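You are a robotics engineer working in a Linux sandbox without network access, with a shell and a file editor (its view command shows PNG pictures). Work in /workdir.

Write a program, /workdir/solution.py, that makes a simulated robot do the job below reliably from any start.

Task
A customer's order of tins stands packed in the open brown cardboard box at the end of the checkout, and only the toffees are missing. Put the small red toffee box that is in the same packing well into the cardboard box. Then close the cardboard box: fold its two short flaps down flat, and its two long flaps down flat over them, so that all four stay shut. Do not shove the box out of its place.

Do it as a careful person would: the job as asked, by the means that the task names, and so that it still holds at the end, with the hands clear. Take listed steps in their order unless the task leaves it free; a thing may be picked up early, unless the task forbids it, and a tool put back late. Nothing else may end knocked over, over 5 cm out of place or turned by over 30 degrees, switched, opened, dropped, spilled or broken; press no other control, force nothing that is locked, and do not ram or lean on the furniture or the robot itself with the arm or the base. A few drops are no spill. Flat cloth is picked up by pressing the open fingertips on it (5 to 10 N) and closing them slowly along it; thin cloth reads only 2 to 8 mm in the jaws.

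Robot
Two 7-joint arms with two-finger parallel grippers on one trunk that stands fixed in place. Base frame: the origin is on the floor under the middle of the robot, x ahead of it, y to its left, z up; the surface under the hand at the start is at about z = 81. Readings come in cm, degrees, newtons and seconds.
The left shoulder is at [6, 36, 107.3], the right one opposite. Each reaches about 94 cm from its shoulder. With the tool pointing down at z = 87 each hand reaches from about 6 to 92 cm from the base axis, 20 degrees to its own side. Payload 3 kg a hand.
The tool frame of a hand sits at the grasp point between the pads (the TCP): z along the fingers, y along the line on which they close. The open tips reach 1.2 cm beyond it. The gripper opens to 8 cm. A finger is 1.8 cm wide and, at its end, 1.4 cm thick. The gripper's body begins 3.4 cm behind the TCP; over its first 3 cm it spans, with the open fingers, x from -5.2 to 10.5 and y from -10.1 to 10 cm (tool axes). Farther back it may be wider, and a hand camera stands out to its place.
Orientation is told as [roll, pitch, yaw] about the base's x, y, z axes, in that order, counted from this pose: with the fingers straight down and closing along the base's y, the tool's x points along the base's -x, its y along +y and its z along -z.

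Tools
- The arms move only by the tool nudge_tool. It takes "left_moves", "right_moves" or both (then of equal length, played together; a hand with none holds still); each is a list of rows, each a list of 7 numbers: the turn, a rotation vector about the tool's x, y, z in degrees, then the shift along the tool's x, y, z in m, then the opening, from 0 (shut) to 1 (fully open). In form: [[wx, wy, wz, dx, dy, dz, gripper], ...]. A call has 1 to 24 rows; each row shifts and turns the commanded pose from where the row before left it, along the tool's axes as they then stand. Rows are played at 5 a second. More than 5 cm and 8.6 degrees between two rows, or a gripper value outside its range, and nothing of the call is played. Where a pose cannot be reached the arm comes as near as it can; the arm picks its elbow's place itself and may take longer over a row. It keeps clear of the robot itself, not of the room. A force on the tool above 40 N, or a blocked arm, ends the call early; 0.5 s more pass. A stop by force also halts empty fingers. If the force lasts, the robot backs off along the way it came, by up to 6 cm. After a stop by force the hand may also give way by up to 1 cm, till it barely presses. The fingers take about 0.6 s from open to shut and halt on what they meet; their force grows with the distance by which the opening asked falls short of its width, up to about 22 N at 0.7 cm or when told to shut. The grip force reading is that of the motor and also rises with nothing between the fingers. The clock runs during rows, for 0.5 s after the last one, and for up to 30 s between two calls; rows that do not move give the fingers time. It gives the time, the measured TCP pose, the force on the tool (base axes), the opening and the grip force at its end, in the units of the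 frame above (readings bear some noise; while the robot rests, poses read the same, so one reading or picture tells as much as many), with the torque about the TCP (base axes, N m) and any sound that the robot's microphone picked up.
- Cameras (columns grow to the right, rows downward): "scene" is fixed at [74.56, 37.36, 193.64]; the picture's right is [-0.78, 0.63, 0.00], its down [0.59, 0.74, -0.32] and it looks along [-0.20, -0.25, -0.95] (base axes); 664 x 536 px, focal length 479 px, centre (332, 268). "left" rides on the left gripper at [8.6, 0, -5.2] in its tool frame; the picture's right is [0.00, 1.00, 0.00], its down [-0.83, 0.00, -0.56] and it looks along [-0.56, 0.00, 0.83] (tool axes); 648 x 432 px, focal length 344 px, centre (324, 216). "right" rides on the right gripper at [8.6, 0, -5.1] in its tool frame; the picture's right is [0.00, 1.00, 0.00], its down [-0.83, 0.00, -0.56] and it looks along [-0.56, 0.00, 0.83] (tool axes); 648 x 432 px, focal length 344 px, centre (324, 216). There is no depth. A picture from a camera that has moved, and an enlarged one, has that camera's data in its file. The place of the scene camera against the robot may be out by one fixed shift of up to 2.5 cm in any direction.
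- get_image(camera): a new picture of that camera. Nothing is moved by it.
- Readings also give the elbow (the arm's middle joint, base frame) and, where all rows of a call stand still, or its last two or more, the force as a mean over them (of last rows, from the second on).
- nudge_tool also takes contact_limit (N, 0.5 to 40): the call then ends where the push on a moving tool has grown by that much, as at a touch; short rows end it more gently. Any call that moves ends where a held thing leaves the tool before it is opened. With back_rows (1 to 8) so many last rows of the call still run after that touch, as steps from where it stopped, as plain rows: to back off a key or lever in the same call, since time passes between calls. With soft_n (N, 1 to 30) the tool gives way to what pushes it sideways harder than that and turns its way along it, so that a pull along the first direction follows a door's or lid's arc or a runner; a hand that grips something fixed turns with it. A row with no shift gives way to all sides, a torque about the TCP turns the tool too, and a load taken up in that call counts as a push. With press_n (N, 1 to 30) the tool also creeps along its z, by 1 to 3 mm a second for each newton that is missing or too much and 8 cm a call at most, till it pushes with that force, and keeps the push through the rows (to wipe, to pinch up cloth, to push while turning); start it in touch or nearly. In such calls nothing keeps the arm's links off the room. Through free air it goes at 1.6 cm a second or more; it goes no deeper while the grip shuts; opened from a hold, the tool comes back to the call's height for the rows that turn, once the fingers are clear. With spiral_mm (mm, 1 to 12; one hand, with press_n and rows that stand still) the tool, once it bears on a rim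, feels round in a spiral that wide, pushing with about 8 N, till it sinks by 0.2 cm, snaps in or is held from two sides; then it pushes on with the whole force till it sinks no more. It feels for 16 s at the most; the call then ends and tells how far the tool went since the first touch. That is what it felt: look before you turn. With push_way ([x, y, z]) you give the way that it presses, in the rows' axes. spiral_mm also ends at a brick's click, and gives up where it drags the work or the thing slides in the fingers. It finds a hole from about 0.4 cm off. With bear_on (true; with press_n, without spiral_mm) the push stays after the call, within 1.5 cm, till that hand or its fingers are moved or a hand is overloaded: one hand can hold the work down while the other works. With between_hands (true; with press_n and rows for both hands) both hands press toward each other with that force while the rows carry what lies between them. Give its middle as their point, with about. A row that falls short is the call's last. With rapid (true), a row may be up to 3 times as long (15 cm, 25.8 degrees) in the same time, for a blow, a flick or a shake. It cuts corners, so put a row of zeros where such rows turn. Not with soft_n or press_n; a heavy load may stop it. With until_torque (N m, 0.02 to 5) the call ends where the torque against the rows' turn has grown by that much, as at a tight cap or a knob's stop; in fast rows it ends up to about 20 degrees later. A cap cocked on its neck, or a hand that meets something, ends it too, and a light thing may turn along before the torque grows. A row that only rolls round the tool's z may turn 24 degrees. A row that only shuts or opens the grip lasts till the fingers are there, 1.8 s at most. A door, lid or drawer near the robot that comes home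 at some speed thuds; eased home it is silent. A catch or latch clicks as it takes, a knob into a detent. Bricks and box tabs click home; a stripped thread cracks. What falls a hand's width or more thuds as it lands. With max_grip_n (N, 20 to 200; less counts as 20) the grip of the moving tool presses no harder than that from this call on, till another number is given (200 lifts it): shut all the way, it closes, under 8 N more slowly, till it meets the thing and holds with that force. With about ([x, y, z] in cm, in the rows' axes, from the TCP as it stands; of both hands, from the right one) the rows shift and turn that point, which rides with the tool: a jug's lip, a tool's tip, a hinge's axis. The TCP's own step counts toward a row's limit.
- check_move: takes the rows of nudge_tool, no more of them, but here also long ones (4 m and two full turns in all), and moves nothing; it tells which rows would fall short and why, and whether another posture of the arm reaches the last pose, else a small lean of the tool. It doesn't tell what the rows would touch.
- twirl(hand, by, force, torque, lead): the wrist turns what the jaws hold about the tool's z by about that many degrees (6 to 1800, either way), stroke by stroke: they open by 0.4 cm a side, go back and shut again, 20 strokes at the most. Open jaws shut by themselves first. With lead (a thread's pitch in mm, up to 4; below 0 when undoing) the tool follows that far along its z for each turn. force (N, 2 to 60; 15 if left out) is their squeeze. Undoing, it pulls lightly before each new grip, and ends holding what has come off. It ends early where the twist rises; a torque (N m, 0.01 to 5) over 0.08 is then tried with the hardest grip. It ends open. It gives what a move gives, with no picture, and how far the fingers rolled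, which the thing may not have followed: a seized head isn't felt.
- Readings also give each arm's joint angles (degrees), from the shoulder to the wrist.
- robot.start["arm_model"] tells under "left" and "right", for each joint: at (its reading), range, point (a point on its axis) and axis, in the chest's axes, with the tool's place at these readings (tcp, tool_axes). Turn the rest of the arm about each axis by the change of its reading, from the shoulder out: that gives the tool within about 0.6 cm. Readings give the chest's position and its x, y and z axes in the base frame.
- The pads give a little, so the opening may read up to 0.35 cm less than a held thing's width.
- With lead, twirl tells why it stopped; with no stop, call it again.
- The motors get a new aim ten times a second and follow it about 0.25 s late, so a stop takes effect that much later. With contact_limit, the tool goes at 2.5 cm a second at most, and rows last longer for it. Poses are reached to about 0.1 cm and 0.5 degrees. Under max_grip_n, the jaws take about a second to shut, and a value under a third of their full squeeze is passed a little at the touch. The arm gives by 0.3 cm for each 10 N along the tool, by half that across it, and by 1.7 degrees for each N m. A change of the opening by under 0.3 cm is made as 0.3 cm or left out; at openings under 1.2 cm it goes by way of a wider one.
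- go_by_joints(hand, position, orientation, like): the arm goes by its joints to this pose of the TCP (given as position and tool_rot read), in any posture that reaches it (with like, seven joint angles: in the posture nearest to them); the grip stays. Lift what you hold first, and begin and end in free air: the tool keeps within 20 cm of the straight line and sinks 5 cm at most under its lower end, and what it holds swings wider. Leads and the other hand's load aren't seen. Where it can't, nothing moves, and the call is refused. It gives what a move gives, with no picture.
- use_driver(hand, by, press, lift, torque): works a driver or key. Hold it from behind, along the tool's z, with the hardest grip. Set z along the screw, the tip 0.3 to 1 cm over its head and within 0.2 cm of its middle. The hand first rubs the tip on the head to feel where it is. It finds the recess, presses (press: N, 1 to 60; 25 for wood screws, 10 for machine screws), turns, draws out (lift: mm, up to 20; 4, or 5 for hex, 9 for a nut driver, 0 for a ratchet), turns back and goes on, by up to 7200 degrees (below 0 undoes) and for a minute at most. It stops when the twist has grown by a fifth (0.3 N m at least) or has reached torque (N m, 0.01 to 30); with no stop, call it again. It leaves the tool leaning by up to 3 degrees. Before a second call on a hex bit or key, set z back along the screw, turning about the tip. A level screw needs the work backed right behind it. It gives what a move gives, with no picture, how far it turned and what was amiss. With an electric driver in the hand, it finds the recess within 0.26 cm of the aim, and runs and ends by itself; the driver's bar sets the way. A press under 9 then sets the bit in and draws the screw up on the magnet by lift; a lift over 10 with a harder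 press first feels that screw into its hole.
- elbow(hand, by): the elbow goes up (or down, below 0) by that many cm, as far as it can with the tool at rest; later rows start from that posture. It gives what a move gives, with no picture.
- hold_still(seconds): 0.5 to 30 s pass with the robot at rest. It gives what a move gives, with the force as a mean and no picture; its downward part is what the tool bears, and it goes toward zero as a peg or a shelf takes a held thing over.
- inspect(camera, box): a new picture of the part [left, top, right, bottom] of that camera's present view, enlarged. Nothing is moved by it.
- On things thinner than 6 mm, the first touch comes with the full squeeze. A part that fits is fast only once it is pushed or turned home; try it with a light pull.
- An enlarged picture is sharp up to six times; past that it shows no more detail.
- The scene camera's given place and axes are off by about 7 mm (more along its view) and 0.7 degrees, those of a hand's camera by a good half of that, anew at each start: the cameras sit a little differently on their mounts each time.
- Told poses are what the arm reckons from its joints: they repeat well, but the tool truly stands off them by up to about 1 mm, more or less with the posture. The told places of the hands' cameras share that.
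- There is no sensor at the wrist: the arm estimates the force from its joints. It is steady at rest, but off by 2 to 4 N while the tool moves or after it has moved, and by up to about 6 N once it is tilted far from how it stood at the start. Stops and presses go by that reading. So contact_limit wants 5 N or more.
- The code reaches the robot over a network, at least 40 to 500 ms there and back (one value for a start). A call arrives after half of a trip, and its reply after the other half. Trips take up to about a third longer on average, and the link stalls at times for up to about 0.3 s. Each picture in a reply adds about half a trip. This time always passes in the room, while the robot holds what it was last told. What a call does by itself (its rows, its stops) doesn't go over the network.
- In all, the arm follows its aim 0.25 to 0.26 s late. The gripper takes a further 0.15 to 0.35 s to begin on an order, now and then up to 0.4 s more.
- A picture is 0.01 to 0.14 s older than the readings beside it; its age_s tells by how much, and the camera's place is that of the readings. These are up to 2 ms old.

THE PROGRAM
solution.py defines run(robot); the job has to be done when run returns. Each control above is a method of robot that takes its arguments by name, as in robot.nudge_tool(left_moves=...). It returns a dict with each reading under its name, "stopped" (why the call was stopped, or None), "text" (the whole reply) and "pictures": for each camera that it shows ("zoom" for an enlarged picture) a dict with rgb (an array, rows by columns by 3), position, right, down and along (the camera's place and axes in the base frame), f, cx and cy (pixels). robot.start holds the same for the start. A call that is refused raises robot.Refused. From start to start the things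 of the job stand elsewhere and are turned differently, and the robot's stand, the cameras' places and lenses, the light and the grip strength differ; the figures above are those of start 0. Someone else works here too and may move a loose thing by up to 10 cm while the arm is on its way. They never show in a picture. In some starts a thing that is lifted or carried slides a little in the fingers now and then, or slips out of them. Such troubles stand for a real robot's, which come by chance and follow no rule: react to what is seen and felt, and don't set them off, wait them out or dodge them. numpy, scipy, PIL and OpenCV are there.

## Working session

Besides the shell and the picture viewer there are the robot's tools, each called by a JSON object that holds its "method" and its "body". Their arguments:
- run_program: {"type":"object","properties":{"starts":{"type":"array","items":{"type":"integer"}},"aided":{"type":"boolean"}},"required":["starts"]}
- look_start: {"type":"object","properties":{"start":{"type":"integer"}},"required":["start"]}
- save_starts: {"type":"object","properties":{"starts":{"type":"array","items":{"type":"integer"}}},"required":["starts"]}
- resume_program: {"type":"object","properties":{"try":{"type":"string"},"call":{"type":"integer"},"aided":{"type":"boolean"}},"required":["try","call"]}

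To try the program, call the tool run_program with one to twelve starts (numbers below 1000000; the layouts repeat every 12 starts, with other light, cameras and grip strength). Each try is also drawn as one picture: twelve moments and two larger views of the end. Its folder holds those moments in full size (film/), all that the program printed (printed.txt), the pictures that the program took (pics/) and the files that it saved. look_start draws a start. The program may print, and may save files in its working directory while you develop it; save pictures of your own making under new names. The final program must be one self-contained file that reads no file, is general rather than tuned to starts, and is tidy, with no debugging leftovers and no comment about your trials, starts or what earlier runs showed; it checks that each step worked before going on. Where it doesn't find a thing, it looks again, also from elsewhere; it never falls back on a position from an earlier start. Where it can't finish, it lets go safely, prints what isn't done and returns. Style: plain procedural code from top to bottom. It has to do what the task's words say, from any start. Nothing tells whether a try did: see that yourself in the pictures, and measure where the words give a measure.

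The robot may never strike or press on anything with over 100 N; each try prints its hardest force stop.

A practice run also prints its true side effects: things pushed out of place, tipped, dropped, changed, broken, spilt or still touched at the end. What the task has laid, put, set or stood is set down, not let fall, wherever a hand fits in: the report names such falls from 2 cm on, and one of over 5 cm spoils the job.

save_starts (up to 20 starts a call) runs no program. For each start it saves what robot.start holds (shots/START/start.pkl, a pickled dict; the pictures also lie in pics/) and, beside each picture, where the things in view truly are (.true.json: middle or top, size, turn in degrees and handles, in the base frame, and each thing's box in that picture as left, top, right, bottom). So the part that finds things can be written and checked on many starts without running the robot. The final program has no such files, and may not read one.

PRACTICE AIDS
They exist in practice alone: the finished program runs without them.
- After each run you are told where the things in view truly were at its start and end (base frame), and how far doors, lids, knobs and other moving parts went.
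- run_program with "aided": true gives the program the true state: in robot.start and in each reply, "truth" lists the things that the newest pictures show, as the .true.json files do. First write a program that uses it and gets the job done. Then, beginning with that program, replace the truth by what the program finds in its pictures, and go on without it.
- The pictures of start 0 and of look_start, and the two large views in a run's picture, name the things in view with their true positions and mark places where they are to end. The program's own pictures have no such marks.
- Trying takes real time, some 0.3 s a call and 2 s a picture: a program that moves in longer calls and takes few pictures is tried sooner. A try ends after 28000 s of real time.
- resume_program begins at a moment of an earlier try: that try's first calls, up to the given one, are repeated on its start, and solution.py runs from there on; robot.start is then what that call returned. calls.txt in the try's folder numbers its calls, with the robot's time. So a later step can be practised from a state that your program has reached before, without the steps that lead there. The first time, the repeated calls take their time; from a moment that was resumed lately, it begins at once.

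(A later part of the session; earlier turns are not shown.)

```bash
cd /workdir; cat dev/parts/e_job.py dev/parts/z_dev.py dev/build.sh dev/log.sh
```

```text
# ---------------------------------------------------------------- looking round

def park(job):
    for hand in HANDS:
        bring(job, hand, PARKED)


def peer(job, point):
    """A list with one picture from straight above the point, or an empty one if no hand gets there."""
    plan = max((plan_lookout(job, hand, point) for hand in HANDS), key=lambda plan: plan['score'])
    note(job, 'peer', None, point[:2], brief(plan))  # DEV
    if plan['room'] < 2:
        return []
    bring(job, plan['hand'], plan['joints'])
    view = photograph(job, plan['hand'])
    keep(job, 'peer')  # DEV
    park(job)
    return [view]


def survey(job):
    """Park the arms and find the carton and its flaps anew, if need be with pictures from other places."""
    park(job)
    views = [photograph(job, name) for name in ('scene', *HANDS)]
    keep(job, 'survey')  # DEV
    for lookout in (None, (60, 15), (50, -20), (50, 45)):
        views += peer(job, lookout) if lookout else []
        masks = [card_mask(view) for view in views]
        guesses = [guess_carton(view, mask) for view, mask in zip(views, masks) if view['along'][2] < -0.85 and mask.any()]
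        if job['carton'] is not None:
            guesses = [job['carton']] + [np.r_[guess[:3], job['carton'][3:]] for guess in guesses]
        for guess in guesses:
            carton, shifts, share = fit_carton(views, masks, guess)
            note(job, 'survey', None, carton, round(share, 2))  # DEV
            if share > 0.7:
                job['carton'] = carton
                job['views'] = [{**view, 'position': view['position'] + shift} for view, shift in zip(views, shifts)]
                return
    raise Unfinished('the cardboard box cannot be made out')


def locate_toffees(job):
    """The toffee box as the last survey shows it, or else as it shows from above the carton or from round about.

    One that is still outside after a try to pick it up gets a second look, from straight above.
    """
    carton, views = job['carton'], list(job['views'])
    for offset in (None, (0, 0), (-5, -30), (-5, 30), (-25, 0)):
        views += peer(job, carton[:2] + turn(UP, carton[2])[:2, :2] @ offset) if offset else []
        toffees = find_toffees(views, carton, STANCES)
        if toffees and job['holds'] and not in_carton(carton, toffees['top']):
            note(job, 'first look', None, toffees)  # DEV
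            toffees = find_toffees(views + peer(job, toffees['top']), carton, STANCES) or toffees
        note(job, 'toffees', None, toffees)  # DEV
        if toffees:
            return toffees
    raise Unfinished('the toffee box is nowhere to be seen')


# ---------------------------------------------------------------- the flaps

def best_swing(job, k, goal):
    return max((plan_swing(job, hand, k, goal) for hand in HANDS), key=lambda plan: plan['score'])


def swing(job, k, goal, plan):
    """Push a flap round and look at the outcome. A flap counts as shut only where the hand has felt it reach its stop."""
    hand, positions, rotations = plan['hand'], plan['positions'], plan['rotations']
    note(job, f'swing {k} {goal}', None, brief(plan))  # DEV
    if plan['room'] < 0:
        raise Unfinished(f'no arm has room to push the {FLAP_NAMES[k]} flap')
    bring(job, hand, plan['joints'])
    stopped = move(job, hand, positions[:-6], rotations[:-6], contact_limit=9)
    if not stopped and goal == SHUT:
        stopped = move(job, hand, [positions[-6], positions[-6] - UP], [rotations[-6]] * 2, step=0.2, contact_limit=7)
    elif not stopped:
        stopped = move(job, hand, positions[-6:-5], rotations[-6:-5], contact_limit=9)
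    distances = np.linalg.norm(positions[:-5] - tool_pose(job, hand)[0], axis=1)
    note(job, ' arc', hand, tool_pose(job, hand)[0] - positions[-6])  # DEV
    if stopped or goal != SHUT:
        job['carton'] = with_flap(job['carton'], k, plan['angles'][np.argmin(distances)])
    if distances[-1] > 1.5:
        retrace(job, hand, positions[:-5], rotations[:-5])
    else:
        retrace(job, hand, positions[:-7:-1], rotations[:-7:-1])
    survey(job)


def bend_aside(job, k, angle):
    for _ in range(3):
        swing(job, k, angle, best_swing(job, k, angle))
        if job['carton'][3 + k] > angle - 8:
            return
    raise Unfinished(f'the {FLAP_NAMES[k]} flap does not bend out of the way')


def is_shut(job, k):
    return job['carton'][3 + k] < SHUT + 8


def fold(job, k):
    for _ in range(3):
        plan = best_swing(job, k, SHUT)
        side = LEFT if plan['hand'] == 'left' else RIGHT
        if plan['room'] < 0.8 and k == FAR and job['carton'][3 + side] < ASIDE[0] - 8:
            bend_aside(job, side, ASIDE[0])
            plan = best_swing(job, k, SHUT)
        swing(job, k, SHUT, plan)
        if is_shut(job, k):
            return
    raise Unfinished(f'the {FLAP_NAMES[k]} flap does not stay shut')


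# ---------------------------------------------------------------- the toffee box

def wedge_on(job, hand, position, rotation):
    """Get the open fingers down over the box where it lies flat and is as wide as they open. Tells whether they are on.

    One finger dips beside the box and pushes it along while the hand sinks, so that the other comes down right at its edge.
    """
    for side in (1, -1, 1, -1):
        open_wide(job, hand)
        across, corner = side * rotation[:, 1], np.array([0.85, side * 4, TIP])
        edge = (position + rotation @ corner) * [1, 1, 0] + (COUNTER + FLAT[2]) * UP
        # Each step: how far the finger's corner is beside the edge and over it, and the cant of the hand.
        beside, over, cant = np.array([[1.2, 1.0, 6], [1.2, -0.4, 6], [0, -0.4, 6], [0.1, 0, 1.8], [-1.2, -0.4, 1.8]]).T
        rotations = turn(np.cross(UP, across), cant) @ rotation
        positions = edge + beside[:, None] * across + over[:, None] * UP - rotations @ corner
        if move(job, hand, positions[:3], rotations[:3], step=0.4, contact_limit=8):
            return False
        move(job, hand, positions[3:], rotations[3:], step=0.1)
        move(job, hand, [positions[-1]] * 7, [rotations[-1]] * 7, press_n=24, push_way=(-UP @ rotation).tolist())
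        note(job, ' wedge', hand)  # DEV
        position = position - 1.2 * across
        if tool_pose(job, hand)[0][2] < positions[-1][2] - 0.8:
            return not move(job, hand, [position], [rotation], step=0.3)
        move(job, hand, [positions[-1] + 2 * UP], [rotation])
    return False


def grip(job, hand, toffees, position, rotation, sway):
    """From just over the toffee box, take hold of it and lift it a little. The fingers open again if they miss."""
    if is_flat(toffees):
        astride = wedge_on(job, hand, position, rotation)
    else:
        astride = not move(job, hand, [position, position + sway], [rotation] * 2, contact_limit=7)
    if astride and abs(set_grip(job, hand, 0, max_grip_n=20) - toffees['size'][1]) > 0.6:
        set_grip(job, hand, 8)
    note(job, ' grip', hand)  # DEV
    move(job, hand, [tool_pose(job, hand)[0] + 3 * UP], [rotation], step=0.5)
    note(job, ' up', hand)  # DEV


def pick(job, toffees, plan):
    """Go down, look again, grip the toffee box and lift it. The hand comes back empty if the box is not as expected."""
    hand, positions, rotations = plan['hand'], plan['positions'], plan['rotations']
    bring(job, hand, plan['joints'])
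    stopped = move(job, hand, positions[:-4], rotations[:-4], contact_limit=10)
    seen = find_toffees([photograph(job, hand)], job['carton'], [toffees['size']])
    keep(job, 'near')  # DEV
    note(job, ' near', hand, seen)  # DEV
    if seen and not stopped:
        shift, spin = seen['top'] - toffees['top'], half_turn(seen['yaw'] - toffees['yaw'])
        if is_flat(toffees):   # one of its ends is out of this picture
            shift = dot(shift, rotations[-1][:, 1]) * rotations[-1][:, 1]
        if np.linalg.norm(shift) < 2.5 and abs(spin) < 20:
            share = np.clip(np.arange(DESCENT) - DESCENT + 5, 0, 2) / 2
            positions, rotations = positions + share[:, None] * shift, turn(UP, share * spin) @ rotations
            if not move(job, hand, positions[-4:-1], rotations[-4:-1], contact_limit=7):
                grip(job, hand, toffees, positions[-1], rotations[-1], plan['sway'])
    retrace(job, hand, positions, rotations)
    note(job, ' lifted', hand)  # DEV


def set_down(job, hand, spots):
    """Carry the toffee box to one of the spots and let go once it stands. If it meets something sooner, it comes up again."""
    plan = plan_set_down(job, hand, job['holds'][hand], spots)
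    note(job, ' set down', None, brief(plan))  # DEV
    if plan['room'] < 0 or travel(job, hand, plan['joints']):
        note(job, ' carry stopped', hand)  # DEV
        return
    positions, rotations = plan['positions'], plan['rotations']
    if not move(job, hand, positions[:-1], rotations[:-1], contact_limit=10):
        move(job, hand, [positions[-1], positions[-1] - 1.5 * UP], [rotations[-1]] * 2, step=0.3, contact_limit=6)
    note(job, ' set', hand, tool_pose(job, hand)[0] - positions[-1])  # DEV
    if np.linalg.norm(tool_pose(job, hand)[0] - positions[-1]) < 4.5:
        set_grip(job, hand, job['holds'][hand]['release'])
    retrace(job, hand, positions, rotations)


def take_over(job, hand, hold):
    """The other hand holds the flat box out; this one takes it by its end and draws it from between those fingers."""
    giver, side = other(hand), job['arms'][hand]['side']
    plans = {giver: plan_meeting(job, giver, FLAT, turn(UP, 90 * side) @ turn([0, 1, 0], -35), job['holds'][giver]),
             hand: plan_meeting(job, hand, UPRIGHT, turn([1, 0, 0], -55 * side), hold)}
    note(job, ' meet', None, *map(brief, plans.values()))  # DEV
    if min(plan['room'] for plan in plans.values()) < 0:
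        raise Unfinished('the hands have no room to pass the toffee box')
    for name in (hand, giver):
        bring(job, name, plans[name]['joints'])
    set_grip(job, hand, hold['release'])
    if not any(move(job, name, plan['positions'], plan['rotations'], contact_limit=9) for name, plan in plans.items()):
        job['holds'][hand] = hold
        taken = abs(set_grip(job, hand, 0, max_grip_n=20) - UPRIGHT[1]) < 0.6
        set_grip(job, giver if taken else hand, 8)
    note(job, ' taken', hand, tool_pose(job, hand)[0] - plans[hand]['positions'][-1])  # DEV
    retrace(job, hand, plans[hand]['positions'], plans[hand]['rotations'])
    note(job, ' drawn', hand)  # DEV
    if holding(job, giver):
        raise Unfinished(f'the {hand} hand could not take the toffee box over')
    set_grip(job, giver, 8)
    bring(job, giver, PARKED)


def carry_in(job, toffees, plan):
    """Pick the toffee box up as planned and stand it in the carton, with a look after each try."""
    hand, picker = plan['hand'], plan['pick']['hand']
    job['holds'][picker] = plan['pick']['hold']
    pick(job, toffees, plan['pick'])
    if not holding(job, picker):
        set_grip(job, picker, 8)
    elif picker != hand:
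        take_over(job, hand, plan['hold'])
    for _ in range(3):
        if holding(job, hand):
            set_down(job, hand, floor_spots(job['carton']))
        survey(job)
        if not holding(job, hand):
            set_grip(job, hand, 8)
            return
    raise Unfinished('something is in the way inside the carton')


def slide(job, toffees, spot):
    """Press the fingertips lightly on the toffee box and slide it to the spot."""
    for slack in (0, 4, 8, 16):
        job['rims'] = rims(job['carton'], toffees, slack)
        plan = max((plan_slide(job, hand, toffees, spot) for hand in HANDS), key=lambda plan: plan['score'])
        if plan['room'] > 0.5:
            break
    hand, positions, rotations = plan['hand'], plan['positions'], plan['rotations']
    note(job, 'slide', None, spot, slack, brief(plan))  # DEV
    if plan['room'] < -1:
        raise Unfinished('no arm has room to reach the toffee box')
    bring(job, hand, plan['joints'])
    set_grip(job, hand, 4 if is_flat(toffees) else 0)
    if move(job, hand, positions[:DESCENT - 1], rotations[:DESCENT - 1], contact_limit=8):
        retrace(job, hand, positions[:DESCENT], rotations[:DESCENT])
    else:
        move(job, hand, [positions[DESCENT - 1] - UP], [rotations[DESCENT - 1]], step=0.3, contact_limit=6)
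        note(job, ' touch', hand)  # DEV
        level = (tool_pose(job, hand)[0] - positions[DESCENT]) * UP
        move(job, hand, positions[DESCENT:-DESCENT] + level, rotations[DESCENT:-DESCENT], step=0.7,
             press_n=7, push_way=(-UP @ rotations[DESCENT]).tolist())
        note(job, ' slid', hand)  # DEV
        retrace(job, hand, positions[:-DESCENT:-1], rotations[:-DESCENT:-1])
    set_grip(job, hand, 8)
    survey(job)


def pack(job):
    """Get the toffee box into the carton. Each round begins with a look, as the box may have been moved or have slipped."""
    for _ in range(12):
        toffees, carton = locate_toffees(job), job['carton']
        if in_carton(carton, toffees['top']):
            return
        job['spot'], job['rims'] = spot_beside(carton, toffees['top']), rims(carton, toffees, 0)
        handy = np.linalg.norm((toffees['top'] - job['spot'])[:2]) < 4
        plan = plan_packing(job, toffees) if handy or not is_flat(toffees) else {'room': -np.inf}
        note(job, 'pack', None, brief(plan), plan.get('hold', {}).get('tilt'), brief(plan.get('pick', {})))  # DEV
        if plan['room'] < 0 and handy:
            raise Unfinished('no arm has room to take the toffee box into the carton')
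        if plan['room'] < 0:
            slide(job, toffees, job['spot'])
        elif plan['aside'] > carton[3 + NEAR]:
            bend_aside(job, NEAR, plan['aside'])
        else:
            carry_in(job, toffees, plan)
    raise Unfinished('the toffee box could not be brought into the carton')


# ---------------------------------------------------------------- the job

def let_go(job):
    """Stand what a hand still holds on the counter, and clear the hands."""
    try:
        for hand in HANDS:
            if holding(job, hand):
                set_down(job, hand, job['spot'][None])
        park(job)
    except (Unfinished, job['robot'].Refused) as why:
        print('The hands could not be cleared:', why)


def run(robot):
    job = {'robot': robot, 'reading': robot.start, 'arms': {hand: arm_model(robot.start, hand) for hand in HANDS},
           'opening': {hand: 1.0 for hand in HANDS}, 'carton': None, 'tins': [], 'rack': [], 'rims': [], 'holds': {}, 'spot': None}
    undone = 'packing the toffee box and closing the carton'
    try:
        survey(job)
        job['rack'] = find_rack(job['views'], job['carton'])
        for view in peer(job, job['carton']):
            job['tins'] = find_tins(view, job['carton'])
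        note(job, 'things', None, [b[0] for b in job['rack']], np.array(job['tins']).reshape(-1, 6).round(1).tolist())  # DEV
        pack(job)
        undone = 'closing the carton'
        for k in (NEAR, FAR, RIGHT, LEFT):
            fold(job, k)
        job['reading'] = robot.hold_still(seconds=3)
        survey(job)
        for k in (RIGHT, LEFT):
            if not is_shut(job, k):
                fold(job, k)
        print('The toffee box is packed and the carton is shut.')
    except (Unfinished, robot.Refused) as why:
        print(f'Not done: {undone}; {why}.')
        let_go(job)


# ---------------------------------------------------------------- DEV
import pickle
np.set_printoptions(precision=1, suppress=True, linewidth=200)
TRUTH = {}
def true_state(job):
    TRUTH.update({t['name']: t for t in job['reading'].get('truth', [])})
    T = TRUTH
    if 'cardboard box' not in T: return None, None
    b = T['cardboard box']; n = 'sixth cardboard box %s flap'
    try:
        d = np.array(T[n % 'right']['pivot']) - T[n % 'left']['pivot']
        c = np.array([*b['centre'][:2], np.degrees(np.arctan2(d[1], d[0]))] + [T[n % k]['now'] for k in ('left', 'right', 'front', 'back')])
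    except KeyError:
        c = None
    return c, T.get('toffee box')
def note(job, tag, hand=None, *more):
    r = job['reading']; c, t = true_state(job)
    s = f"[{r['t']:.0f}] {tag}"
    if hand: s += f" {hand[0]} {np.array(r[hand + '_position'])} F{np.array(r[hand + '_wrist_force'])} w{r[hand + '_width']}"
    if c is not None and (c.round(0) != job.get('_c', 0)).any(): s += f" | C{c}"; job['_c'] = c.round(0)
    if t and (np.round(t['centre']) != job.get('_t', 0)).any(): s += f" T{t['centre']} y{t['yaw']} t{t['tilt']}"; job['_t'] = np.round(t['centre'])
    if r['stopped']: s += ' STOP:' + r['stopped'][:60]
    for k in r:
        if 'sound' in k or 'heard' in k or 'short' in k: s += f' {k}={r[k]}'
    print(s, *more, file=open('log.txt', 'a'))
def brief(plan): return ' '.join(f"{k}={round(float(v), 1) if not isinstance(v, str) else v}" for k, v in plan.items() if not isinstance(v, dict) and np.ndim(v) == 0)
def keep(job, tag):
    pictures = job.pop('_pics')
    job['_n'] = job.get('_n', 0) + 1
    c, t = true_state(job)
    pickle.dump({'tag': tag, 'pictures': pictures, 'carton': c, 'estimate': job['carton'], 'toffee': t, 'truth': dict(TRUTH), 'reading': {k: v for k, v in job['reading'].items() if k not in ('pictures', 'truth')},
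                 'arm_model': job['robot'].start.get('arm_model')}, open(f"keep_{job['_n']:02d}_{tag}.pkl", 'wb'))
cd /workdir/dev/parts; cat a_head.py b_arm.py c_see.py c_see2.py c_see3.py d_plan.py e_job.py z_dev.py > ../../solution.py; cd /workdir; python -c "import solution" && wc -l solution.py
sed -E "s/np.float64\(([-0-9]+\.[0-9]{1,2})[0-9]*\)/\1/g; s/array//g; s/STOP:stopped in row [0-9]+ \((left|right) hand\): the force on the tool/STOP/; s/'(top|yaw|size|match)': //g; s/ +/ /g" $1/log.txt | grep -v -E "^\[[0-9]+\] (things|peer)|^\[[0-9]+\] survey \[| stop [lr] .*STOP change$" | cut -c1-170
```

```bash
cd /workdir; cat dev/parts/c_see.py dev/parts/c_see2.py dev/parts/c_see3.py
```

```text
# ---------------------------------------------------------------- seeing

def photograph(job, name):
    """A new picture with its camera's data and two maps: how much warmer and how much redder than grey each pixel is."""
    picture = job['robot'].get_image(camera=name)['pictures'][name]
    job.setdefault('_pics', {})[name] = picture  # DEV
    return develop(picture, name)


def develop(picture, name):
    light = np.log(cv2.GaussianBlur(picture['rgb'].astype(np.float32), (0, 0), 0.8) + 4)
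    tints = light[..., :2] - light[..., 1:]
    grey = (np.abs(tints).sum(-1) < 0.23) & (light[..., 1] > np.log(40)) & (light[..., 1] < np.log(235))
    tints = tints - (np.median(tints[grey], axis=0) if grey.mean() > 0.1 else 0)
    view = {key: np.array(picture[key], float) for key in ('position', 'right', 'down', 'along', 'f')}
    return {**view, 'name': name, 'centre': np.array([picture['cx'], picture['cy']]) - 0.5,
            'tone': np.sqrt(cv2.GaussianBlur(picture['rgb'].astype(np.float32), (0, 0), 0.6)),
            'warm': tints.sum(-1), 'red': tints[..., 0] - np.abs(tints[..., 1]), 'blue': -tints[..., 1]}


def project(view, points):
    way = points - view['position']
    depth = np.maximum(way @ view['along'], 1.0)[..., None]
    return view['centre'] + view['f'] * np.stack([way @ view['right'], way @ view['down']], -1) / depth


def sight(view, pixels, height):
    """Where the lines of sight through the pixels meet the level at this height."""
    slopes = (np.asarray(pixels, float) - view['centre']) / view['f']
    rays = view['along'] + slopes[..., :1] * view['right'] + slopes[..., 1:] * view['down']
    return view['position'] + rays * (height - view['position'][2]) / np.minimum(rays[..., 2:], -1e-3)


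def pixels_of(mask):
    return np.argwhere(mask)[:, ::-1]


def patches(mask, least):
    """The connected parts of a mask that have at least so many pixels, the largest first."""
    labels, _ = ndimage.label(mask)
    sizes = np.bincount(labels.ravel())[1:]
    return [labels == i + 1 for i in np.argsort(-sizes) if sizes[i] >= least]


def shadow(view, faces):
    """The pixels that the faces cover."""
    mask = np.zeros(view['warm'].shape, np.uint8)
    for corners in np.round(project(view, faces) * 8).astype(np.int32):
        cv2.fillConvexPoly(mask, corners, 1, shift=3)
    return mask > 0


def sample(image, pixels):
    return cv2.remap(np.float32(image), np.float32(pixels), None, cv2.INTER_LINEAR, borderMode=cv2.BORDER_REPLICATE)


def find_edges(view, mask, covered, pixels, normals, reach):
    """For points on the rim of the covered pixels: how far along its normal each has a sharp edge with the mask inside it.

    Gives which points lie on the rim, which of these found an edge, and the distances.
    """
    steps = np.arange(-reach - 7, reach + 7.1, 0.5)
    sides = sample(covered, pixels[:, None] + np.array([-2.5, 2.5])[:, None] * normals[:, None])
    outward = np.sign(sides[:, 0] - sides[:, 1])
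    on_rim = (np.abs(sides[:, 0] - sides[:, 1]) > 0.9) & ((pixels > 6) & (pixels < np.array(mask.shape[::-1]) - 7)).all(1)
    lines = pixels[:, None] + (outward[:, None] * steps)[..., None] * normals[:, None]
    inside = ndimage.uniform_filter1d(sample(mask, lines), 9)
    leaving = np.clip(inside[:, 4:-24] - inside[:, 22:-6], 0, 1)
    colours = sample(view['tone'], lines)
    sharpness = np.linalg.norm(colours[:, 16:-12] - colours[:, 12:-16], axis=-1)
    strength = leaving * sharpness / (1 + (steps[14:-14] / reach) ** 2)
    return on_rim, on_rim & (strength.max(1) > 0.1), outward * steps[14:-14][strength.argmax(1)]


def fit_outline(views, masks, faces_of, guess, spread, reaches):
    """Adjust the numbers that place a thing's faces until its outline lies on the edges around each view's mask.

    The spread tells how far each number may be from its guess. Each camera may be a little out of place, too.
    Gives the numbers, the cameras' shifts, and the share of the outline that fits.
    """
    count = len(guess)
    spread = np.r_[spread, np.repeat([1.8 if view['name'] == 'scene' else 0.4 for view in views], 3)]
    first = np.r_[guess, np.zeros(3 * len(views))]
    share = np.linspace(0.08, 0.92, 10)[:, None, None, None]

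    def outlines(numbers):
        faces = faces_of(numbers[:count])
        points = faces * share + np.roll(faces, 1, 1) * (1 - share)
        return np.array([project(view, points - shift) for view, shift in zip(views, numbers[count:].reshape(-1, 3))])

    numbers = first
    for reach in reaches:
        pixels = outlines(numbers)
        normals = np.broadcast_to(unit((pixels[:, -1:] - pixels[:, :1])[..., ::-1] * [1, -1] + 1e-9), pixels.shape)
        on_rim, found, misses = np.concatenate([
            find_edges(view, mask, shadow(view, faces_of(numbers[:count]) - shift), p.reshape(-1, 2), n.reshape(-1, 2), reach)
            for view, mask, shift, p, n in zip(views, masks, numbers[count:].reshape(-1, 3), pixels, normals)], axis=1)
        found = found > 0
        slopes = np.stack([dot(outlines(numbers + nudge) - pixels, normals).ravel()[found] * 100 for nudge in np.diag(spread / 100)], 1)
        misses, change = misses[found], np.zeros(len(numbers))
        for tolerance in np.geomspace(reach, max(1, reach / 5), 5):
            weights = 0.04 / (1 + ((misses - slopes @ change) / tolerance) ** 2)
            change = np.linalg.solve(slopes.T * weights @ slopes + np.eye(len(numbers)),
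                                     slopes.T * weights @ misses - (numbers - first) / spread)
        numbers = numbers + change * spread
    return numbers[:count], numbers[count:].reshape(-1, 3), (np.abs(misses - slopes @ change) < 2.5).sum() / max(on_rim.sum(), 20)


def carton_faces(carton):
    faces = []
    for k, (_, _, height, half) in enumerate(SIDES):
        pivot, out, along = hinge(carton, k)
        for way, outside in ((-height * UP, CARD * out), (FLAP * flap_axes(out, carton[3 + k])[0], 0)):
            faces.append(pivot + outside + np.array([-half * along, half * along, half * along + way, way - half * along]))
    return np.array(faces + [np.vstack([faces[2 * NEAR][2:], faces[2 * FAR][2:]])])


def card_mask(view):
    """The largest patch of the colour of card, with what it encloses."""
    found = patches(ndimage.binary_opening((view['warm'] > 0.28) & (view['red'] < 0.15)), 2000)
    return ndimage.binary_fill_holes(found[0]) if found else np.zeros(view['warm'].shape, bool)


def guess_carton(view, mask):
    """A rough place for the open carton, from its outline as seen from above."""
    points = sight(view, pixels_of(mask), COUNTER + SIDES[NEAR][2] + FLAP)[:, :2]
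    middle, (length, width), yaw = cv2.minAreaRect(points.astype(np.float32))
    return np.array([*middle, (yaw + 90 * (width > length) + 90) % 180 - 90, 0, 0, 0, 0])


def fit_carton(views, masks, guess):
    """Fit the carton, then try each flap at every angle: one that is far from its guess would go unnoticed."""
    for again in (False, True):
        carton, shifts, share = fit_outline(views, masks, carton_faces, guess, [5, 5, 10, 10, 10, 10, 10], (30, 20, 10, 6, 4, 4))
        guess = carton
        for k in range(4):
            angles = np.r_[guess[3 + k], np.arange(SHUT, 61, 10)]
            wrong = [sum((shadow(view, carton_faces(with_flap(guess, k, angle)) - shift) != mask).sum()
                         for view, mask, shift in zip(views, masks, shifts)) for angle in angles]
            if min(wrong) < wrong[0] - 400:
                guess = with_flap(guess, k, angles[np.argmin(wrong)])
        if again or (guess == carton).all():
            return carton, shifts, share


def hidden_by(view, carton, point):
    """The pixels in which the carton would hide something at this point."""
    faces = carton_faces(carton)
    normals = np.cross(faces[:, 1] - faces[:, 0], faces[:, 2] - faces[:, 0])
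    between = (dot(normals, view['position'] - faces[:, 0]) * dot(normals, point - faces[:, 0]))[:, 0] < 0
    ahead = ((faces - view['position']) @ view['along']).min(1) > 2
    return shadow(view, faces[between & ahead])


def in_carton(carton, point):
    local = (point[:2] - carton[:2]) @ turn(UP, carton[2])[:2, :2]
    return bool((np.abs(local) < [SIDES[FAR][1], SIDES[LEFT][1]]).all())


def window(view, carton, point):
    """A small picture of the 30 cm around the point: where it shows the toffee box, and where anything can be seen at all.

    The red has to be a fair share of the strongest, which mirror images are not. It is joined with the cream
    that touches it, and closed over lettering and glare.
    """
    scale = 96 * max((point - view['position']) @ view['along'], 10) / (30 * view['f'])
    corner = 47.5 - scale * project(view, point)
    card = ndimage.maximum_filter(shadow(view, carton_faces(carton)), 21)
    layers = np.dstack([view['red'], view['warm'] * ~card, view['tone'][..., 0], ~hidden_by(view, carton, point)])
    redness, warmth, tone, known = cv2.split(cv2.warpAffine(layers, np.column_stack([np.eye(2) * scale, corner]), (96, 96)))
    strong = ndimage.binary_opening(redness > np.clip(0.35 * redness.max(), 0.16, 0.32))
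    red, strength = np.zeros((96, 96), np.float32), 0
    for patch in patches(ndimage.binary_dilation(strong, iterations=2), 60):
        level = np.percentile(redness[patch & strong], 80)
        if level > 0.22:
            cream = ndimage.binary_opening((warmth > 0.25) & (tone > np.median(tone[patch & strong])))
            whole = ndimage.binary_propagation(patch, mask=patch | cream) & (strong | cream)
            cv2.fillConvexPoly(red, cv2.convexHull(np.int32(pixels_of(whole))), 1)
            strength = min(1, level / 0.4)
            break
    return {**view, 'f': view['f'] * scale, 'centre': view['centre'] * scale + corner,
            'red': red, 'known': np.maximum(known, red), 'strength': strength}


def match(windows, place, size, base):
    """How well a box of this size, standing at [x, y, yaw], explains the red in the windows, from 0 to 1.

    Its sides count less than its top, as they bear pale labels.
    """
    corners = np.r_[place[:2], base] + (CORNERS * size) @ turn(UP, place[2]).T
    both, either = 0.0, 1.0
    for view in windows:
        whole, top = np.zeros((2, 96, 96), np.uint8)
        pixels = np.int32(project(view, corners) * 16)
        cv2.fillConvexPoly(whole, cv2.convexHull(pixels), 255, cv2.LINE_AA, 4)
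        cv2.fillConvexPoly(top, cv2.convexHull(pixels[CORNERS[:, 2] > 0]), 255, cv2.LINE_AA, 4)
        both += (whole * view['red']).sum() / 255
        either += view['red'].sum() + ((0.3 * whole + 0.7 * top) * (view['known'] - view['red'])).sum() / 255
    return both / either * max(view['strength'] for view in windows)


def fit_toffees(views, carton, point, size, yaws):
    """The best fit of the toffee box in this stance, searched from the point with each of the yaws."""
    windows = [window(view, carton, point) for view in views]
    base = FLOOR if in_carton(carton, point) else COUNTER
    fits = []
    for yaw in yaws:
        first = np.r_[point[:2], yaw]
        fits.append(optimize.minimize(lambda place: -match(windows, place, size, base), first, method='Nelder-Mead',
                                      options={'initial_simplex': first + np.vstack([np.diag([2, 2, 25]), [-1, -1, -15]]),
                                               'xatol': 0.2, 'fatol': 0.002, 'maxfev': 120}))
    best = min(fits, key=lambda fit: fit.fun)
    return {'top': np.r_[best.x[:2], base + size[2]], 'yaw': best.x[2], 'size': size, 'match': -best.fun}


def find_toffees(views, carton, stances):
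    """The best fit of the toffee box, in one of the stances, to a red patch within reach; None if there is none."""
    fits = []
    for size in stances:
        seeds = []
        for view in views:
            for patch in patches(ndimage.binary_closing(ndimage.binary_opening(view['red'] > 0.22), iterations=3), 60)[:6]:
                seed = sight(view, pixels_of(patch).mean(0), COUNTER + 0.7 * size[2])
                if seed[0] > 25 and np.hypot(seed[0], abs(seed[1]) - 15) < 95 and all(np.linalg.norm(seed - other) > 4 for other in seeds):
                    seeds.append(seed)
        fits += [fit_toffees(views, carton, seed, size, (0, 60, 120)) for seed in seeds]
    return max((fit for fit in fits if fit['match'] > 0.55), key=lambda fit: fit['match'], default=None)


def has_fallen(toffees):
    return toffees['size'][2] < UPRIGHT[2]


def is_flat(toffees):
    return toffees['size'][2] == FLAT[2]


def find_rack(views, carton):
    """Blocks for the rack of carrier bags, which stands where the pack of bags covers the most blue and the least else."""
    axes = turn(UP, carton[2])
    gains = [np.where(view['blue'] > 0.4, 1, -0.25 * ~shadow(view, carton_faces(carton)))[::4, ::4] for view in views]

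    def misfit(place):
        corners, total = np.r_[place, COUNTER + 1] + (CORNERS * BAGS) @ axes.T, 0
        for view, gain in zip(views, gains):
            outline = cv2.convexHull(np.int32(project(view, corners)))
            total -= (gain * cv2.fillConvexPoly(np.zeros(gain.shape, np.uint8), outline, 1, shift=2)).sum()
        return total

    place = optimize.brute(misfit, (slice(30, 100, 5), slice(-90, 90, 5)))
    if misfit(place) > -200:
        return []
    away = [1, np.sign(place[1] - carton[1]), 1]
    return [(np.r_[place, COUNTER] + axes @ (middle * away), axes, half) for middle, half in RACK]


def find_tins(view, carton):
    """Middles and half sizes, in the carton's axes, of whatever is not card in a view into it from above."""
    axes, middle = turn(UP, carton[2]), np.r_[carton[:2], 0]
    inside = CORNERS[[0, 2, 6, 4]] * [2 * SIDES[FAR][1] - 2, 2 * SIDES[LEFT][1] - 2, 0] + (FLOOR + TIN) * UP
    within = shadow(view, [middle + inside @ axes.T])
    lids = within & (view['warm'] < np.median(view['warm'][within]) - 0.25)
    tins = []
    for patch in patches(ndimage.binary_opening(lids, iterations=3), 300):
        points = (sight(view, pixels_of(patch), FLOOR + TIN) - middle) @ axes
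        low, high = points.min(0) - TIN * UP, points.max(0)
        tins.append(((low + high) / 2, (high - low) / 2))
    return tins
```

```bash
cd /workdir; cat dev/parts/d_plan.py
```

```text
# ---------------------------------------------------------------- plans

def best_of(score, **arrays):
    best = int(np.argmax(score))
    return {'score': score[best], **{name: values[best] for name, values in arrays.items()}}


def plan_lookout(job, hand, point):
    """The handiest posture in which the hand's camera looks straight down on the point."""
    yaw, swivel = grid(range(0, 360, 30), (-40, 0, 40))
    rotations = turn(UP, yaw) @ turn([0, 1, 0], 34) @ DOWN
    positions = np.r_[point[:2], COUNTER + 60] - rotations @ CAMERA
    joints, room = rehearse(job['arms'][hand], positions[:, None], rotations[:, None], swivel, [obstacles(job)], [[finger_balls(8)]])
    return {'hand': hand, **best_of(np.minimum(room, 4) - 0.01 * np.abs(joints - PARKED).sum(1), room=room, joints=joints)}


def way_down(arm, position, rotation, slant):
    """Paths from over the flaps down to the poses, leaning only where the height calls for it."""
    rises = np.linspace(1, 0, DESCENT) * (COUNTER + 52 - position[:, 2:])
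    positions = raised(arm, position, position[:, 2:] + rises) + np.minimum(rises, 26)[..., None] * slant
    rotations, lean = lean_to_reach(arm, positions, rotation[:, None])
    return positions, rotations, lean[:, -1] == 0


def hold_on(size, tilt):
    """How the hand holds the toffee box, with the tool tilted about the line of the pads.

    The height is the TCP's over the foot of the box; the balls, in tool axes, cover the box and the fingers as they let go.
    """
    height, release, radius = max(size[2] - BITE, TIP + 0.7), min(size[1] + 2.3, 8), min(size) / 2
    centres = grid(*[np.linspace(-1, 1, 4) * (length / 2 - radius) for length in size]).T + (size[2] / 2 - height) * UP
    centres = np.unique(centres, axis=0) @ turn([0, 1, 0], tilt) @ DOWN
    balls = np.vstack([np.column_stack([centres, np.full(len(centres), radius + 0.3)]), finger_balls(release)])
    return {'tilt': tilt, 'height': height, 'release': release, 'balls': balls}


def floor_spots(carton):
    x, y = grid((-6, -3, 0, 3), (-3, 0, 3))
    return np.array([carton[0], carton[1], FLOOR]) + np.column_stack([x, y, 0 * x]) @ turn(UP, carton[2]).T


def spot_beside(carton, point):
    """A spot on the counter, on the point's side of the carton and a hand's room away from its wall."""
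    axes = turn(UP, carton[2])
    middle = np.array([carton[0], carton[1], COUNTER])
    return middle + axes @ [-7, np.copysign(SIDES[LEFT][1] + 17, (point - middle) @ axes[:, 1]), 0]


def toward_room(carton, point):
    """The direction across the carton from the point to the roomy spot; it shrinks to nothing abreast of that spot."""
    across = turn(UP, carton[2])[:, 1]
    return np.clip((spot_beside(carton, point) - point) @ across / 5, -1, 1) * across


def rims(carton, toffees, slack):
    """Blocks for the near and far rim of the packing well, taken to be just this far beyond what is seen to lie in it."""
    axes, middle = turn(UP, carton[2]), np.r_[carton[:2], COUNTER]
    corners = (toffees['top'] + (CORNERS * toffees['size']) @ turn(UP, toffees['yaw']).T - middle) @ axes[:, 0]
    return [(middle + side * (max(*side * corners, SIDES[FAR][1] + 5) + slack + 10) * axes[:, 0], axes, np.array([10, 80, RIM]))
            for side in (-1, 1) if has_fallen(toffees)]


def plan_pick(job, hand, toffees, hold):
    """The roomiest way down to the toffee box.

    Next to a wall, the tool cants away from it; the sway is the shift that tips the box on its foot to that cant.
    """
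    arm = job['arms'][hand]
    flip, cant, swivel = grid((0, 180), [0] if is_flat(toffees) else (0, -8, 8, -15, 15), (-60, -30, 0, 30, 60))
    canted = turn(UP, half_turn(toffees['yaw']) + flip) @ turn([1, 0, 0], cant)
    position = np.tile(np.r_[toffees['top'][:2], COUNTER + hold['height']], (len(flip), 1))
    slant = 0.14 * toward_room(job['carton'], toffees['top'])
    positions, rotations, upright = way_down(arm, position, canted @ turn([0, 1, 0], hold['tilt']) @ DOWN, slant)
    steps = positions.shape[1]
    joints, room = rehearse(arm, positions, rotations, swivel, [obstacles(job)] * steps, [[finger_balls(8), hold['balls']]] * steps)
    room = np.where(upright, room, -np.inf)
    score = np.minimum(room, 3) + 0.05 * np.minimum(room, 6) - 0.04 * np.abs(cant) - 0.004 * np.abs(swivel) - 0.002 * np.abs(joints[:, 6] + 20)
    sway = hold['height'] * canted[:, :, 2] * [1, 1, 0]
    return {'hand': hand, 'hold': hold,
            **best_of(score, room=room, joints=joints, positions=positions, rotations=rotations, cant=cant, sway=sway)}


def plan_set_down(job, hand, hold, spots):
    """The roomiest way to stand the held box on one of the spots."""
    arm = job['arms'][hand]
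    spot, yaw, swivel = grid(range(len(spots)), range(0, 360, 30), (-40, 0, 40))
    rotation = turn(UP, job['carton'][2] + yaw) @ turn([0, 1, 0], hold['tilt']) @ DOWN
    positions, rotations, upright = way_down(arm, spots[spot.astype(int)] + hold['height'] * UP, rotation, 0)
    if not upright.any():
        return {'score': -np.inf, 'room': -np.inf}
    positions, rotations, swivel = positions[upright], rotations[upright], swivel[upright]
    steps = positions.shape[1]
    joints, room = rehearse(arm, positions, rotations, swivel, [obstacles(job)] * steps, [[hold['balls']]] * steps)
    score = np.minimum(room, 3) + 0.1 * np.minimum(room, 6) - 0.002 * np.abs(swivel) - 0.001 * np.abs(joints[:, 6] + 20)
    return best_of(score, room=room, joints=joints, positions=positions, rotations=rotations)


def plan_packing(job, toffees):
    """Choose the hand that packs the toffee box, its hold on it, and how far the near flap has to be out of the way.

    A box that lies flat cannot be taken in that hold, so the other hand picks it up for the packer.
    """
    options = []
    for aside in [job['carton'][3 + NEAR]] + [angle for angle in ASIDE if angle > job['carton'][3 + NEAR] + 8]:
        then = {**job, 'carton': with_flap(job['carton'], NEAR, aside)}
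        for tilt, hand in itertools.product((0, -18, 18), HANDS):
            if is_flat(toffees):
                hold = hold_on(UPRIGHT, tilt)
                pick = plan_pick(then, other(hand), toffees, hold_on(FLAT, -25))
            else:
                hold = hold_on(toffees['size'], tilt)
                pick = plan_pick(then, hand, toffees, hold)
            if pick['room'] > 0.5:
                room = min(pick['room'], plan_set_down(then, hand, hold, floor_spots(job['carton']))['room'])
                options.append({'hand': hand, 'hold': hold, 'pick': pick, 'aside': aside, 'room': room,
                                'score': min(room, 3) - 0.03 * abs(pick['cant']) - 0.01 * aside})
                if room > 2.2 and not pick['cant']:
                    return options[-1]
        if any(option['room'] > 2.2 for option in options):
            break
    return max(options, key=lambda option: option['score'], default={'room': -np.inf})


def plan_meeting(job, hand, size, axes, hold):
    """The handiest straight way to this hold on the toffee box, where it hovers high over the carton with these axes."""
    swivel = np.arange(-60, 61, 15)
    middle = np.array([job['carton'][0] - 14, job['carton'][1] / 2, COUNTER + 54])
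    way = middle + (hold['height'] - size[2] / 2 + np.linspace(12, 0, 5))[:, None] * axes[:, 2]
    positions = np.tile(way, (len(swivel), 1, 1))
    rotations = np.tile(axes @ turn([0, 1, 0], hold['tilt']) @ DOWN, (len(swivel), len(way), 1, 1))
    joints, room = rehearse(job['arms'][hand], positions, rotations, swivel, [obstacles(job)] * len(way), [[hold['balls']]] * len(way))
    score = np.minimum(room, 3) - 0.002 * np.abs(joints - PARKED).sum(1)
    return best_of(score, room=room, joints=joints, positions=positions, rotations=rotations)


def plan_slide(job, hand, toffees, spot):
    """The roomiest way to put the fingertips on the toffee box and slide it along the carton, then across to the spot.

    The path has a way down, the poses of sliding, and a way up.
    """
    arm, axes = job['arms'][hand], turn(UP, job['carton'][2])
    yaw, tilt, swivel = grid(range(0, 360, 30), (0, -15, 15, -28, 28), (-40, 0, 40))
    rotation = axes @ turn(UP, yaw) @ turn([0, 1, 0], tilt) @ DOWN
    roomward = toward_room(job['carton'], toffees['top'])
    position = np.tile(toffees['top'] + TIP * UP + 2.4 * is_flat(toffees) * roomward, (len(yaw), 1))
    down, down_rotations, upright = way_down(arm, position, rotation, 0.14 * roomward)
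    shares = np.clip(np.linspace(0.25, 2, 8)[:, None] - [0, 1, 2], 0, 1)
    along = position[:, None] + shares * ((spot - toffees['top']) @ axes) @ axes.T
    up, up_rotations, _ = way_down(arm, along[:, -1], rotation, 0)
    positions = np.concatenate([down, along, up[:, ::-1]], 1)
    rotations = np.concatenate([down_rotations, np.repeat(rotation[:, None], len(shares), 1), up_rotations[:, ::-1]], 1)
    steps = positions.shape[1]
    joints, room = rehearse(arm, positions, rotations, swivel, [obstacles(job)] * steps, [[finger_balls(4)]] * steps)
    room = np.where(upright, room, -np.inf)
    score = np.minimum(room, 3) - 0.03 * np.abs(tilt - 5) - 0.004 * np.abs(swivel) - 0.002 * np.abs(joints[:, 6] + 20)
    return {'hand': hand, **best_of(score, room=room, joints=joints, positions=positions, rotations=rotations)}


def flap_touch(carton, k, angle, sense, offset, rotations):
    """TCP positions at which the open hand, astride the flap, turns it outward (sense 1) or inward (-1).

    The hinder finger does the work: with its tip where it points at the flap's face, else with its pad on the edge.
    """
    pivot, out, along = hinge(carton, k)
    span, normal = flap_axes(out, angle)
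    x, y, z = rotations[..., 0], rotations[..., 1], rotations[..., 2]
    push = sense * np.cross(z, along)
    overlap = 1.8
    on_edge = dot(z, sense * normal) < 0
    contact = pivot + offset[:, None] * along + np.where(on_edge, FLAP, FLAP - overlap) * span - sense * CARD * normal
    return contact + 4 * np.sign(dot(push, y)) * y - 0.9 * dot(push, x) * x - np.where(on_edge, TIP - overlap, TIP) * z


def plan_swing(job, hand, k, goal):
    """The roomiest way for this hand to push a flap round to the goal angle.

    The path has five poses on the way in, then the arc, which begins a little behind the flap, and five on the way out.
    """
    arm, carton = job['arms'][hand], job['carton']
    begin = carton[3 + k]
    sense = np.sign(goal - begin)
    _, out, along = hinge(carton, k)
    offset, roll, swivel = grid(np.linspace(-0.8, 0.8, 9) * SIDES[k][3], (-90, 90), (-35, 0, 35))
    upright = turn(UP, carton[2] + SIDES[k][0] + roll) @ DOWN
    angles = np.r_[begin - 8 * sense, np.linspace(begin, goal, int(abs(goal - begin) / 9) + 2)]
    positions, rotations, wanted = [], [], []
    for angle in angles:
        # A flap that leans outward is scooped up from below, since a level push would only wedge it.
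        wanted.append(turn(along, max(0, min(angle, begin) - 18) if sense < 0 else 0) @ upright)
        rotation = wanted[-1]
        for _ in range(4):
            rotation, _ = lean_to_reach(arm, flap_touch(carton, k, angle, sense, offset, rotation), wanted[-1])
        positions.append(flap_touch(carton, k, angle, sense, offset, rotation))
        rotations.append(rotation)
    entry = positions[0] - 4.5 * rotations[0][..., 2]
    way_in = raised(arm, entry, entry[:, 2:] + np.linspace(1, 0, 5) * (COUNTER + 49 - entry[:, 2:]))
    way_out = raised(arm, positions[-1], positions[-1][:, 2:] + np.linspace(0.2, 1, 5) * (COUNTER + 49 - positions[-1][:, 2:]))
    positions = np.concatenate([way_in, np.stack(positions, 1), way_out], 1)
    rotations = np.concatenate([lean_to_reach(arm, way_in[:, :4], wanted[0][:, None])[0], rotations[0][:, None],
                                np.stack(rotations, 1), lean_to_reach(arm, way_out, upright[:, None])[0]], 1)
    angles = np.r_[[begin] * 6, angles[1:], [goal] * 5]
    blocks = [obstacles({**job, 'carton': with_flap(carton, k, angle)}) for angle in angles]
    extras = [[finger_balls(8)]] * 5 + [[]] * (len(blocks) - 5)
    joints, room = rehearse(arm, positions, rotations, swivel, blocks, extras)
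    lean = np.degrees(np.arccos(np.clip(-rotations[:, 5, 2, 2], -1, 1)))
    score = (np.minimum(room, 2.5) - 0.02 * lean - 0.04 * np.abs(offset) - 0.002 * np.abs(swivel)
             - 0.002 * np.abs(joints[:, 6] + 20))
    return {'hand': hand, 'angles': angles, **best_of(score, room=room, joints=joints, positions=positions, rotations=rotations)}
```

```bash
cd /workdir; for s in 50 56 68; do echo == $s; bash dev/log.sh runs/033_start$s; cat runs/033_start$s/printed.txt | tail -3; done
```

```text
== 50
[5] survey | C[65.7 14.3 -5.2 7. 5. 6. 4. ] T[60.1, -19.3, 87.0] y-44.0 t0 [66. 13.9 -4.9 6.3 6.3 5.4 4.4] 0.89
[11] toffees {([ 60.6, -19.1, 93. ]), 137.55, ([ 8. , 3.2, 12. ]), 0.74}
[11] pack hand=left tilt=18.0 aside=6.3 room=2.4 score=2.4 score=2.7 room=3.5 cant=0.0 swivel=-30.0
[30] near l [ 60.5 -20.8 103. ] F[-1.1 -0.1 -0.1] w8.0 {([ 60.6, -19.6, 93. ]), 135.85, ([ 8. , 3.2, 12. ]), 0.73}
[39] grip l [ 60.6 -19.6 91. ] F[-0.4 -0.7 -1.9] w3.16
[41] up l [ 60.7 -20. 94. ] F[ 0.3 -0.7 -3. ] w3.16 T[60.3, -19.6, 90.0] y-44.0 t0
[46] lifted l [ 60. -22.9 133.1] F[-1.2 0. -2.7] w3.16 T[60.5, -23.4, 129.0] y-42.0 t19
[46] refused l [ 60. -22.9 133.1] F[-1.2 0. -2.7] w3.16
[46] refused l [ 60. -22.9 133.1] F[-1.2 0. -2.7] w3.16
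[67] stop l [ 60.6 -19.2 91. ] F[-1.4 -0.4 -1.2] w3.16 T[60.1, -18.8, 87.0] y-43.0 t0 STOP changed
[67] set l [ 60.6 -19.2 91. ] F[-1.4 -0.4 -1.2] w3.16 STOP changed [ 0.1 -0.1 0. ]
Not done: packing the toffee box and closing the carton; it found no way there; nothing moved.
== 56
[5] survey | C[ 63.7 -10.2 -6.7 7. 5. 6. 4. ] T[42.5, -30.1, 87.0] y41.0 t0 [ 64.5 -10.4 -6.4 7.4 7.1 7.2 4.7] 0.89
[12] toffees {([ 43.5, -30.3, 93. ]), 220.65, ([ 8. , 3.2, 12. ]), 0.89}
[12] pack hand=right tilt=-18.0 aside=36.0 room=3.7 score=2.6 score=3.1 room=4.4 cant=0.0 swivel=-30.0
[12] swing 0 36.0 hand=right score=2.4 room=3.2 lean=0.0 offset=0.0 roll=-90.0 swivel=0.0
[27] arc r [ 35.2 -7. 114.8] F[-1.2 1.1 -0.4] w8.01 | C[ 63.7 -10.2 -6.7 32.4 5. 6. 4. ] [0. 0. 0.]
[32] toffees {([ 43.5, -30.4, 93. ]), 40.66, ([ 8. , 3.2, 12. ]), 0.89}
[32] pack hand=right tilt=0.0 aside=33.1 room=2.3 score=1.9 score=2.2 room=2.3 cant=0.0 swivel=-30.0
[50] near r [ 43.4 -32.1 103. ] F[-1. 1.3 0.3] w8.01 {([ 42.9, -30.2, 93. ]), 39.87, ([ 8. , 3.2, 12. ]), 0.86}
[60] grip r [ 43. -30.2 91. ] F[-1.6 0.8 -0.4] w3.15 T[42.7, -30.4, 87.0] y40.0 t0
[62] up r [ 42.9 -30.6 94. ] F[-1.2 0.9 -2.4] w3.15 T[42.6, -30.8, 90.0] y40.0 t1
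[67] lifted r [ 43. -33.9 133. ] F[-0.5 0.7 -2.9] w3.15 T[42.7, -34.1, 129.0] y41.0 t0
[89] set r [65. -7.3 91.6] F[-0.4 1.2 -0.6] w3.15 STOP change [ 0. 0.1 -0. ]
[100] toffees {([66.1, -7.6, 93.6]), 52.01, ([ 8. , 3.2, 12. ]), 0.86}
The toffee box is packed and the carton is shut.
== 68
[5] survey | C[ 63.7 -10.2 -6.7 7. 5. 6. 4. ] T[42.5, -30.1, 87.0] y41.0 t0 [63.7 -9.6 -6.7 6.5 6.3 6.9 4.7] 0.92
[11] toffees {([ 42.7, -29.4, 93. ]), 43.33, ([ 8. , 3.2, 12. ]), 0.94}
[11] pack hand=right tilt=-18.0 aside=36.0 room=2.9 score=2.5 score=3.1 room=4.5 cant=0.0 swivel=-30.0
[11] swing 0 36.0 hand=right score=2.5 room=3.1 lean=0.0 offset=0.0 roll=-90.0 swivel=0.0
[26] arc r [ 34.3 -6.1 114.8] F[ 0.3 -1.4 -0.8] w8.0 | C[ 63.7 -10.2 -6.7 36.3 5. 6. 4. ] [ 0. 0. -0.]
[31] toffees {([ 42.7, -29.5, 93. ]), 42.88, ([ 8. , 3.2, 12. ]), 0.93}
[31] pack hand=right tilt=-18.0 aside=35.2 room=2.9 score=2.5 score=3.1 room=4.5 cant=0.0 swivel=-30.0
[48] near r [ 42.6 -31.1 103. ] F[ 1.2 -1.4 1.4] w8.0 {([ 42.8, -29.6, 93. ]), 42.29, ([ 8. , 3.2, 12. ]), 0.85}
[57] grip r [ 42.9 -29.6 91. ] F[-0.1 -1.2 0.2] w3.15
[59] up r [ 42.7 -29.9 94. ] F[ 0.9 -1.8 -1.8] w3.13 T[42.2, -30.3, 90.0] y42.0 t0
[64] lifted r [ 42.3 -33.3 133. ] F[ 1.6 -1.6 -3.4] w3.13 T[41.8, -33.8, 129.0] y43.0 t0
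[87] set r [61.2 -6.3 91.6] F[ 1.3 -1.4 0.7] w3.13 STOP change [ 0. -0. 0.]
[97] toffees {([61.6, -6.4, 93.6]), -67.36, ([ 8. , 3.2, 12. ]), 0.90}
The toffee box is packed and the carton is shut.
```

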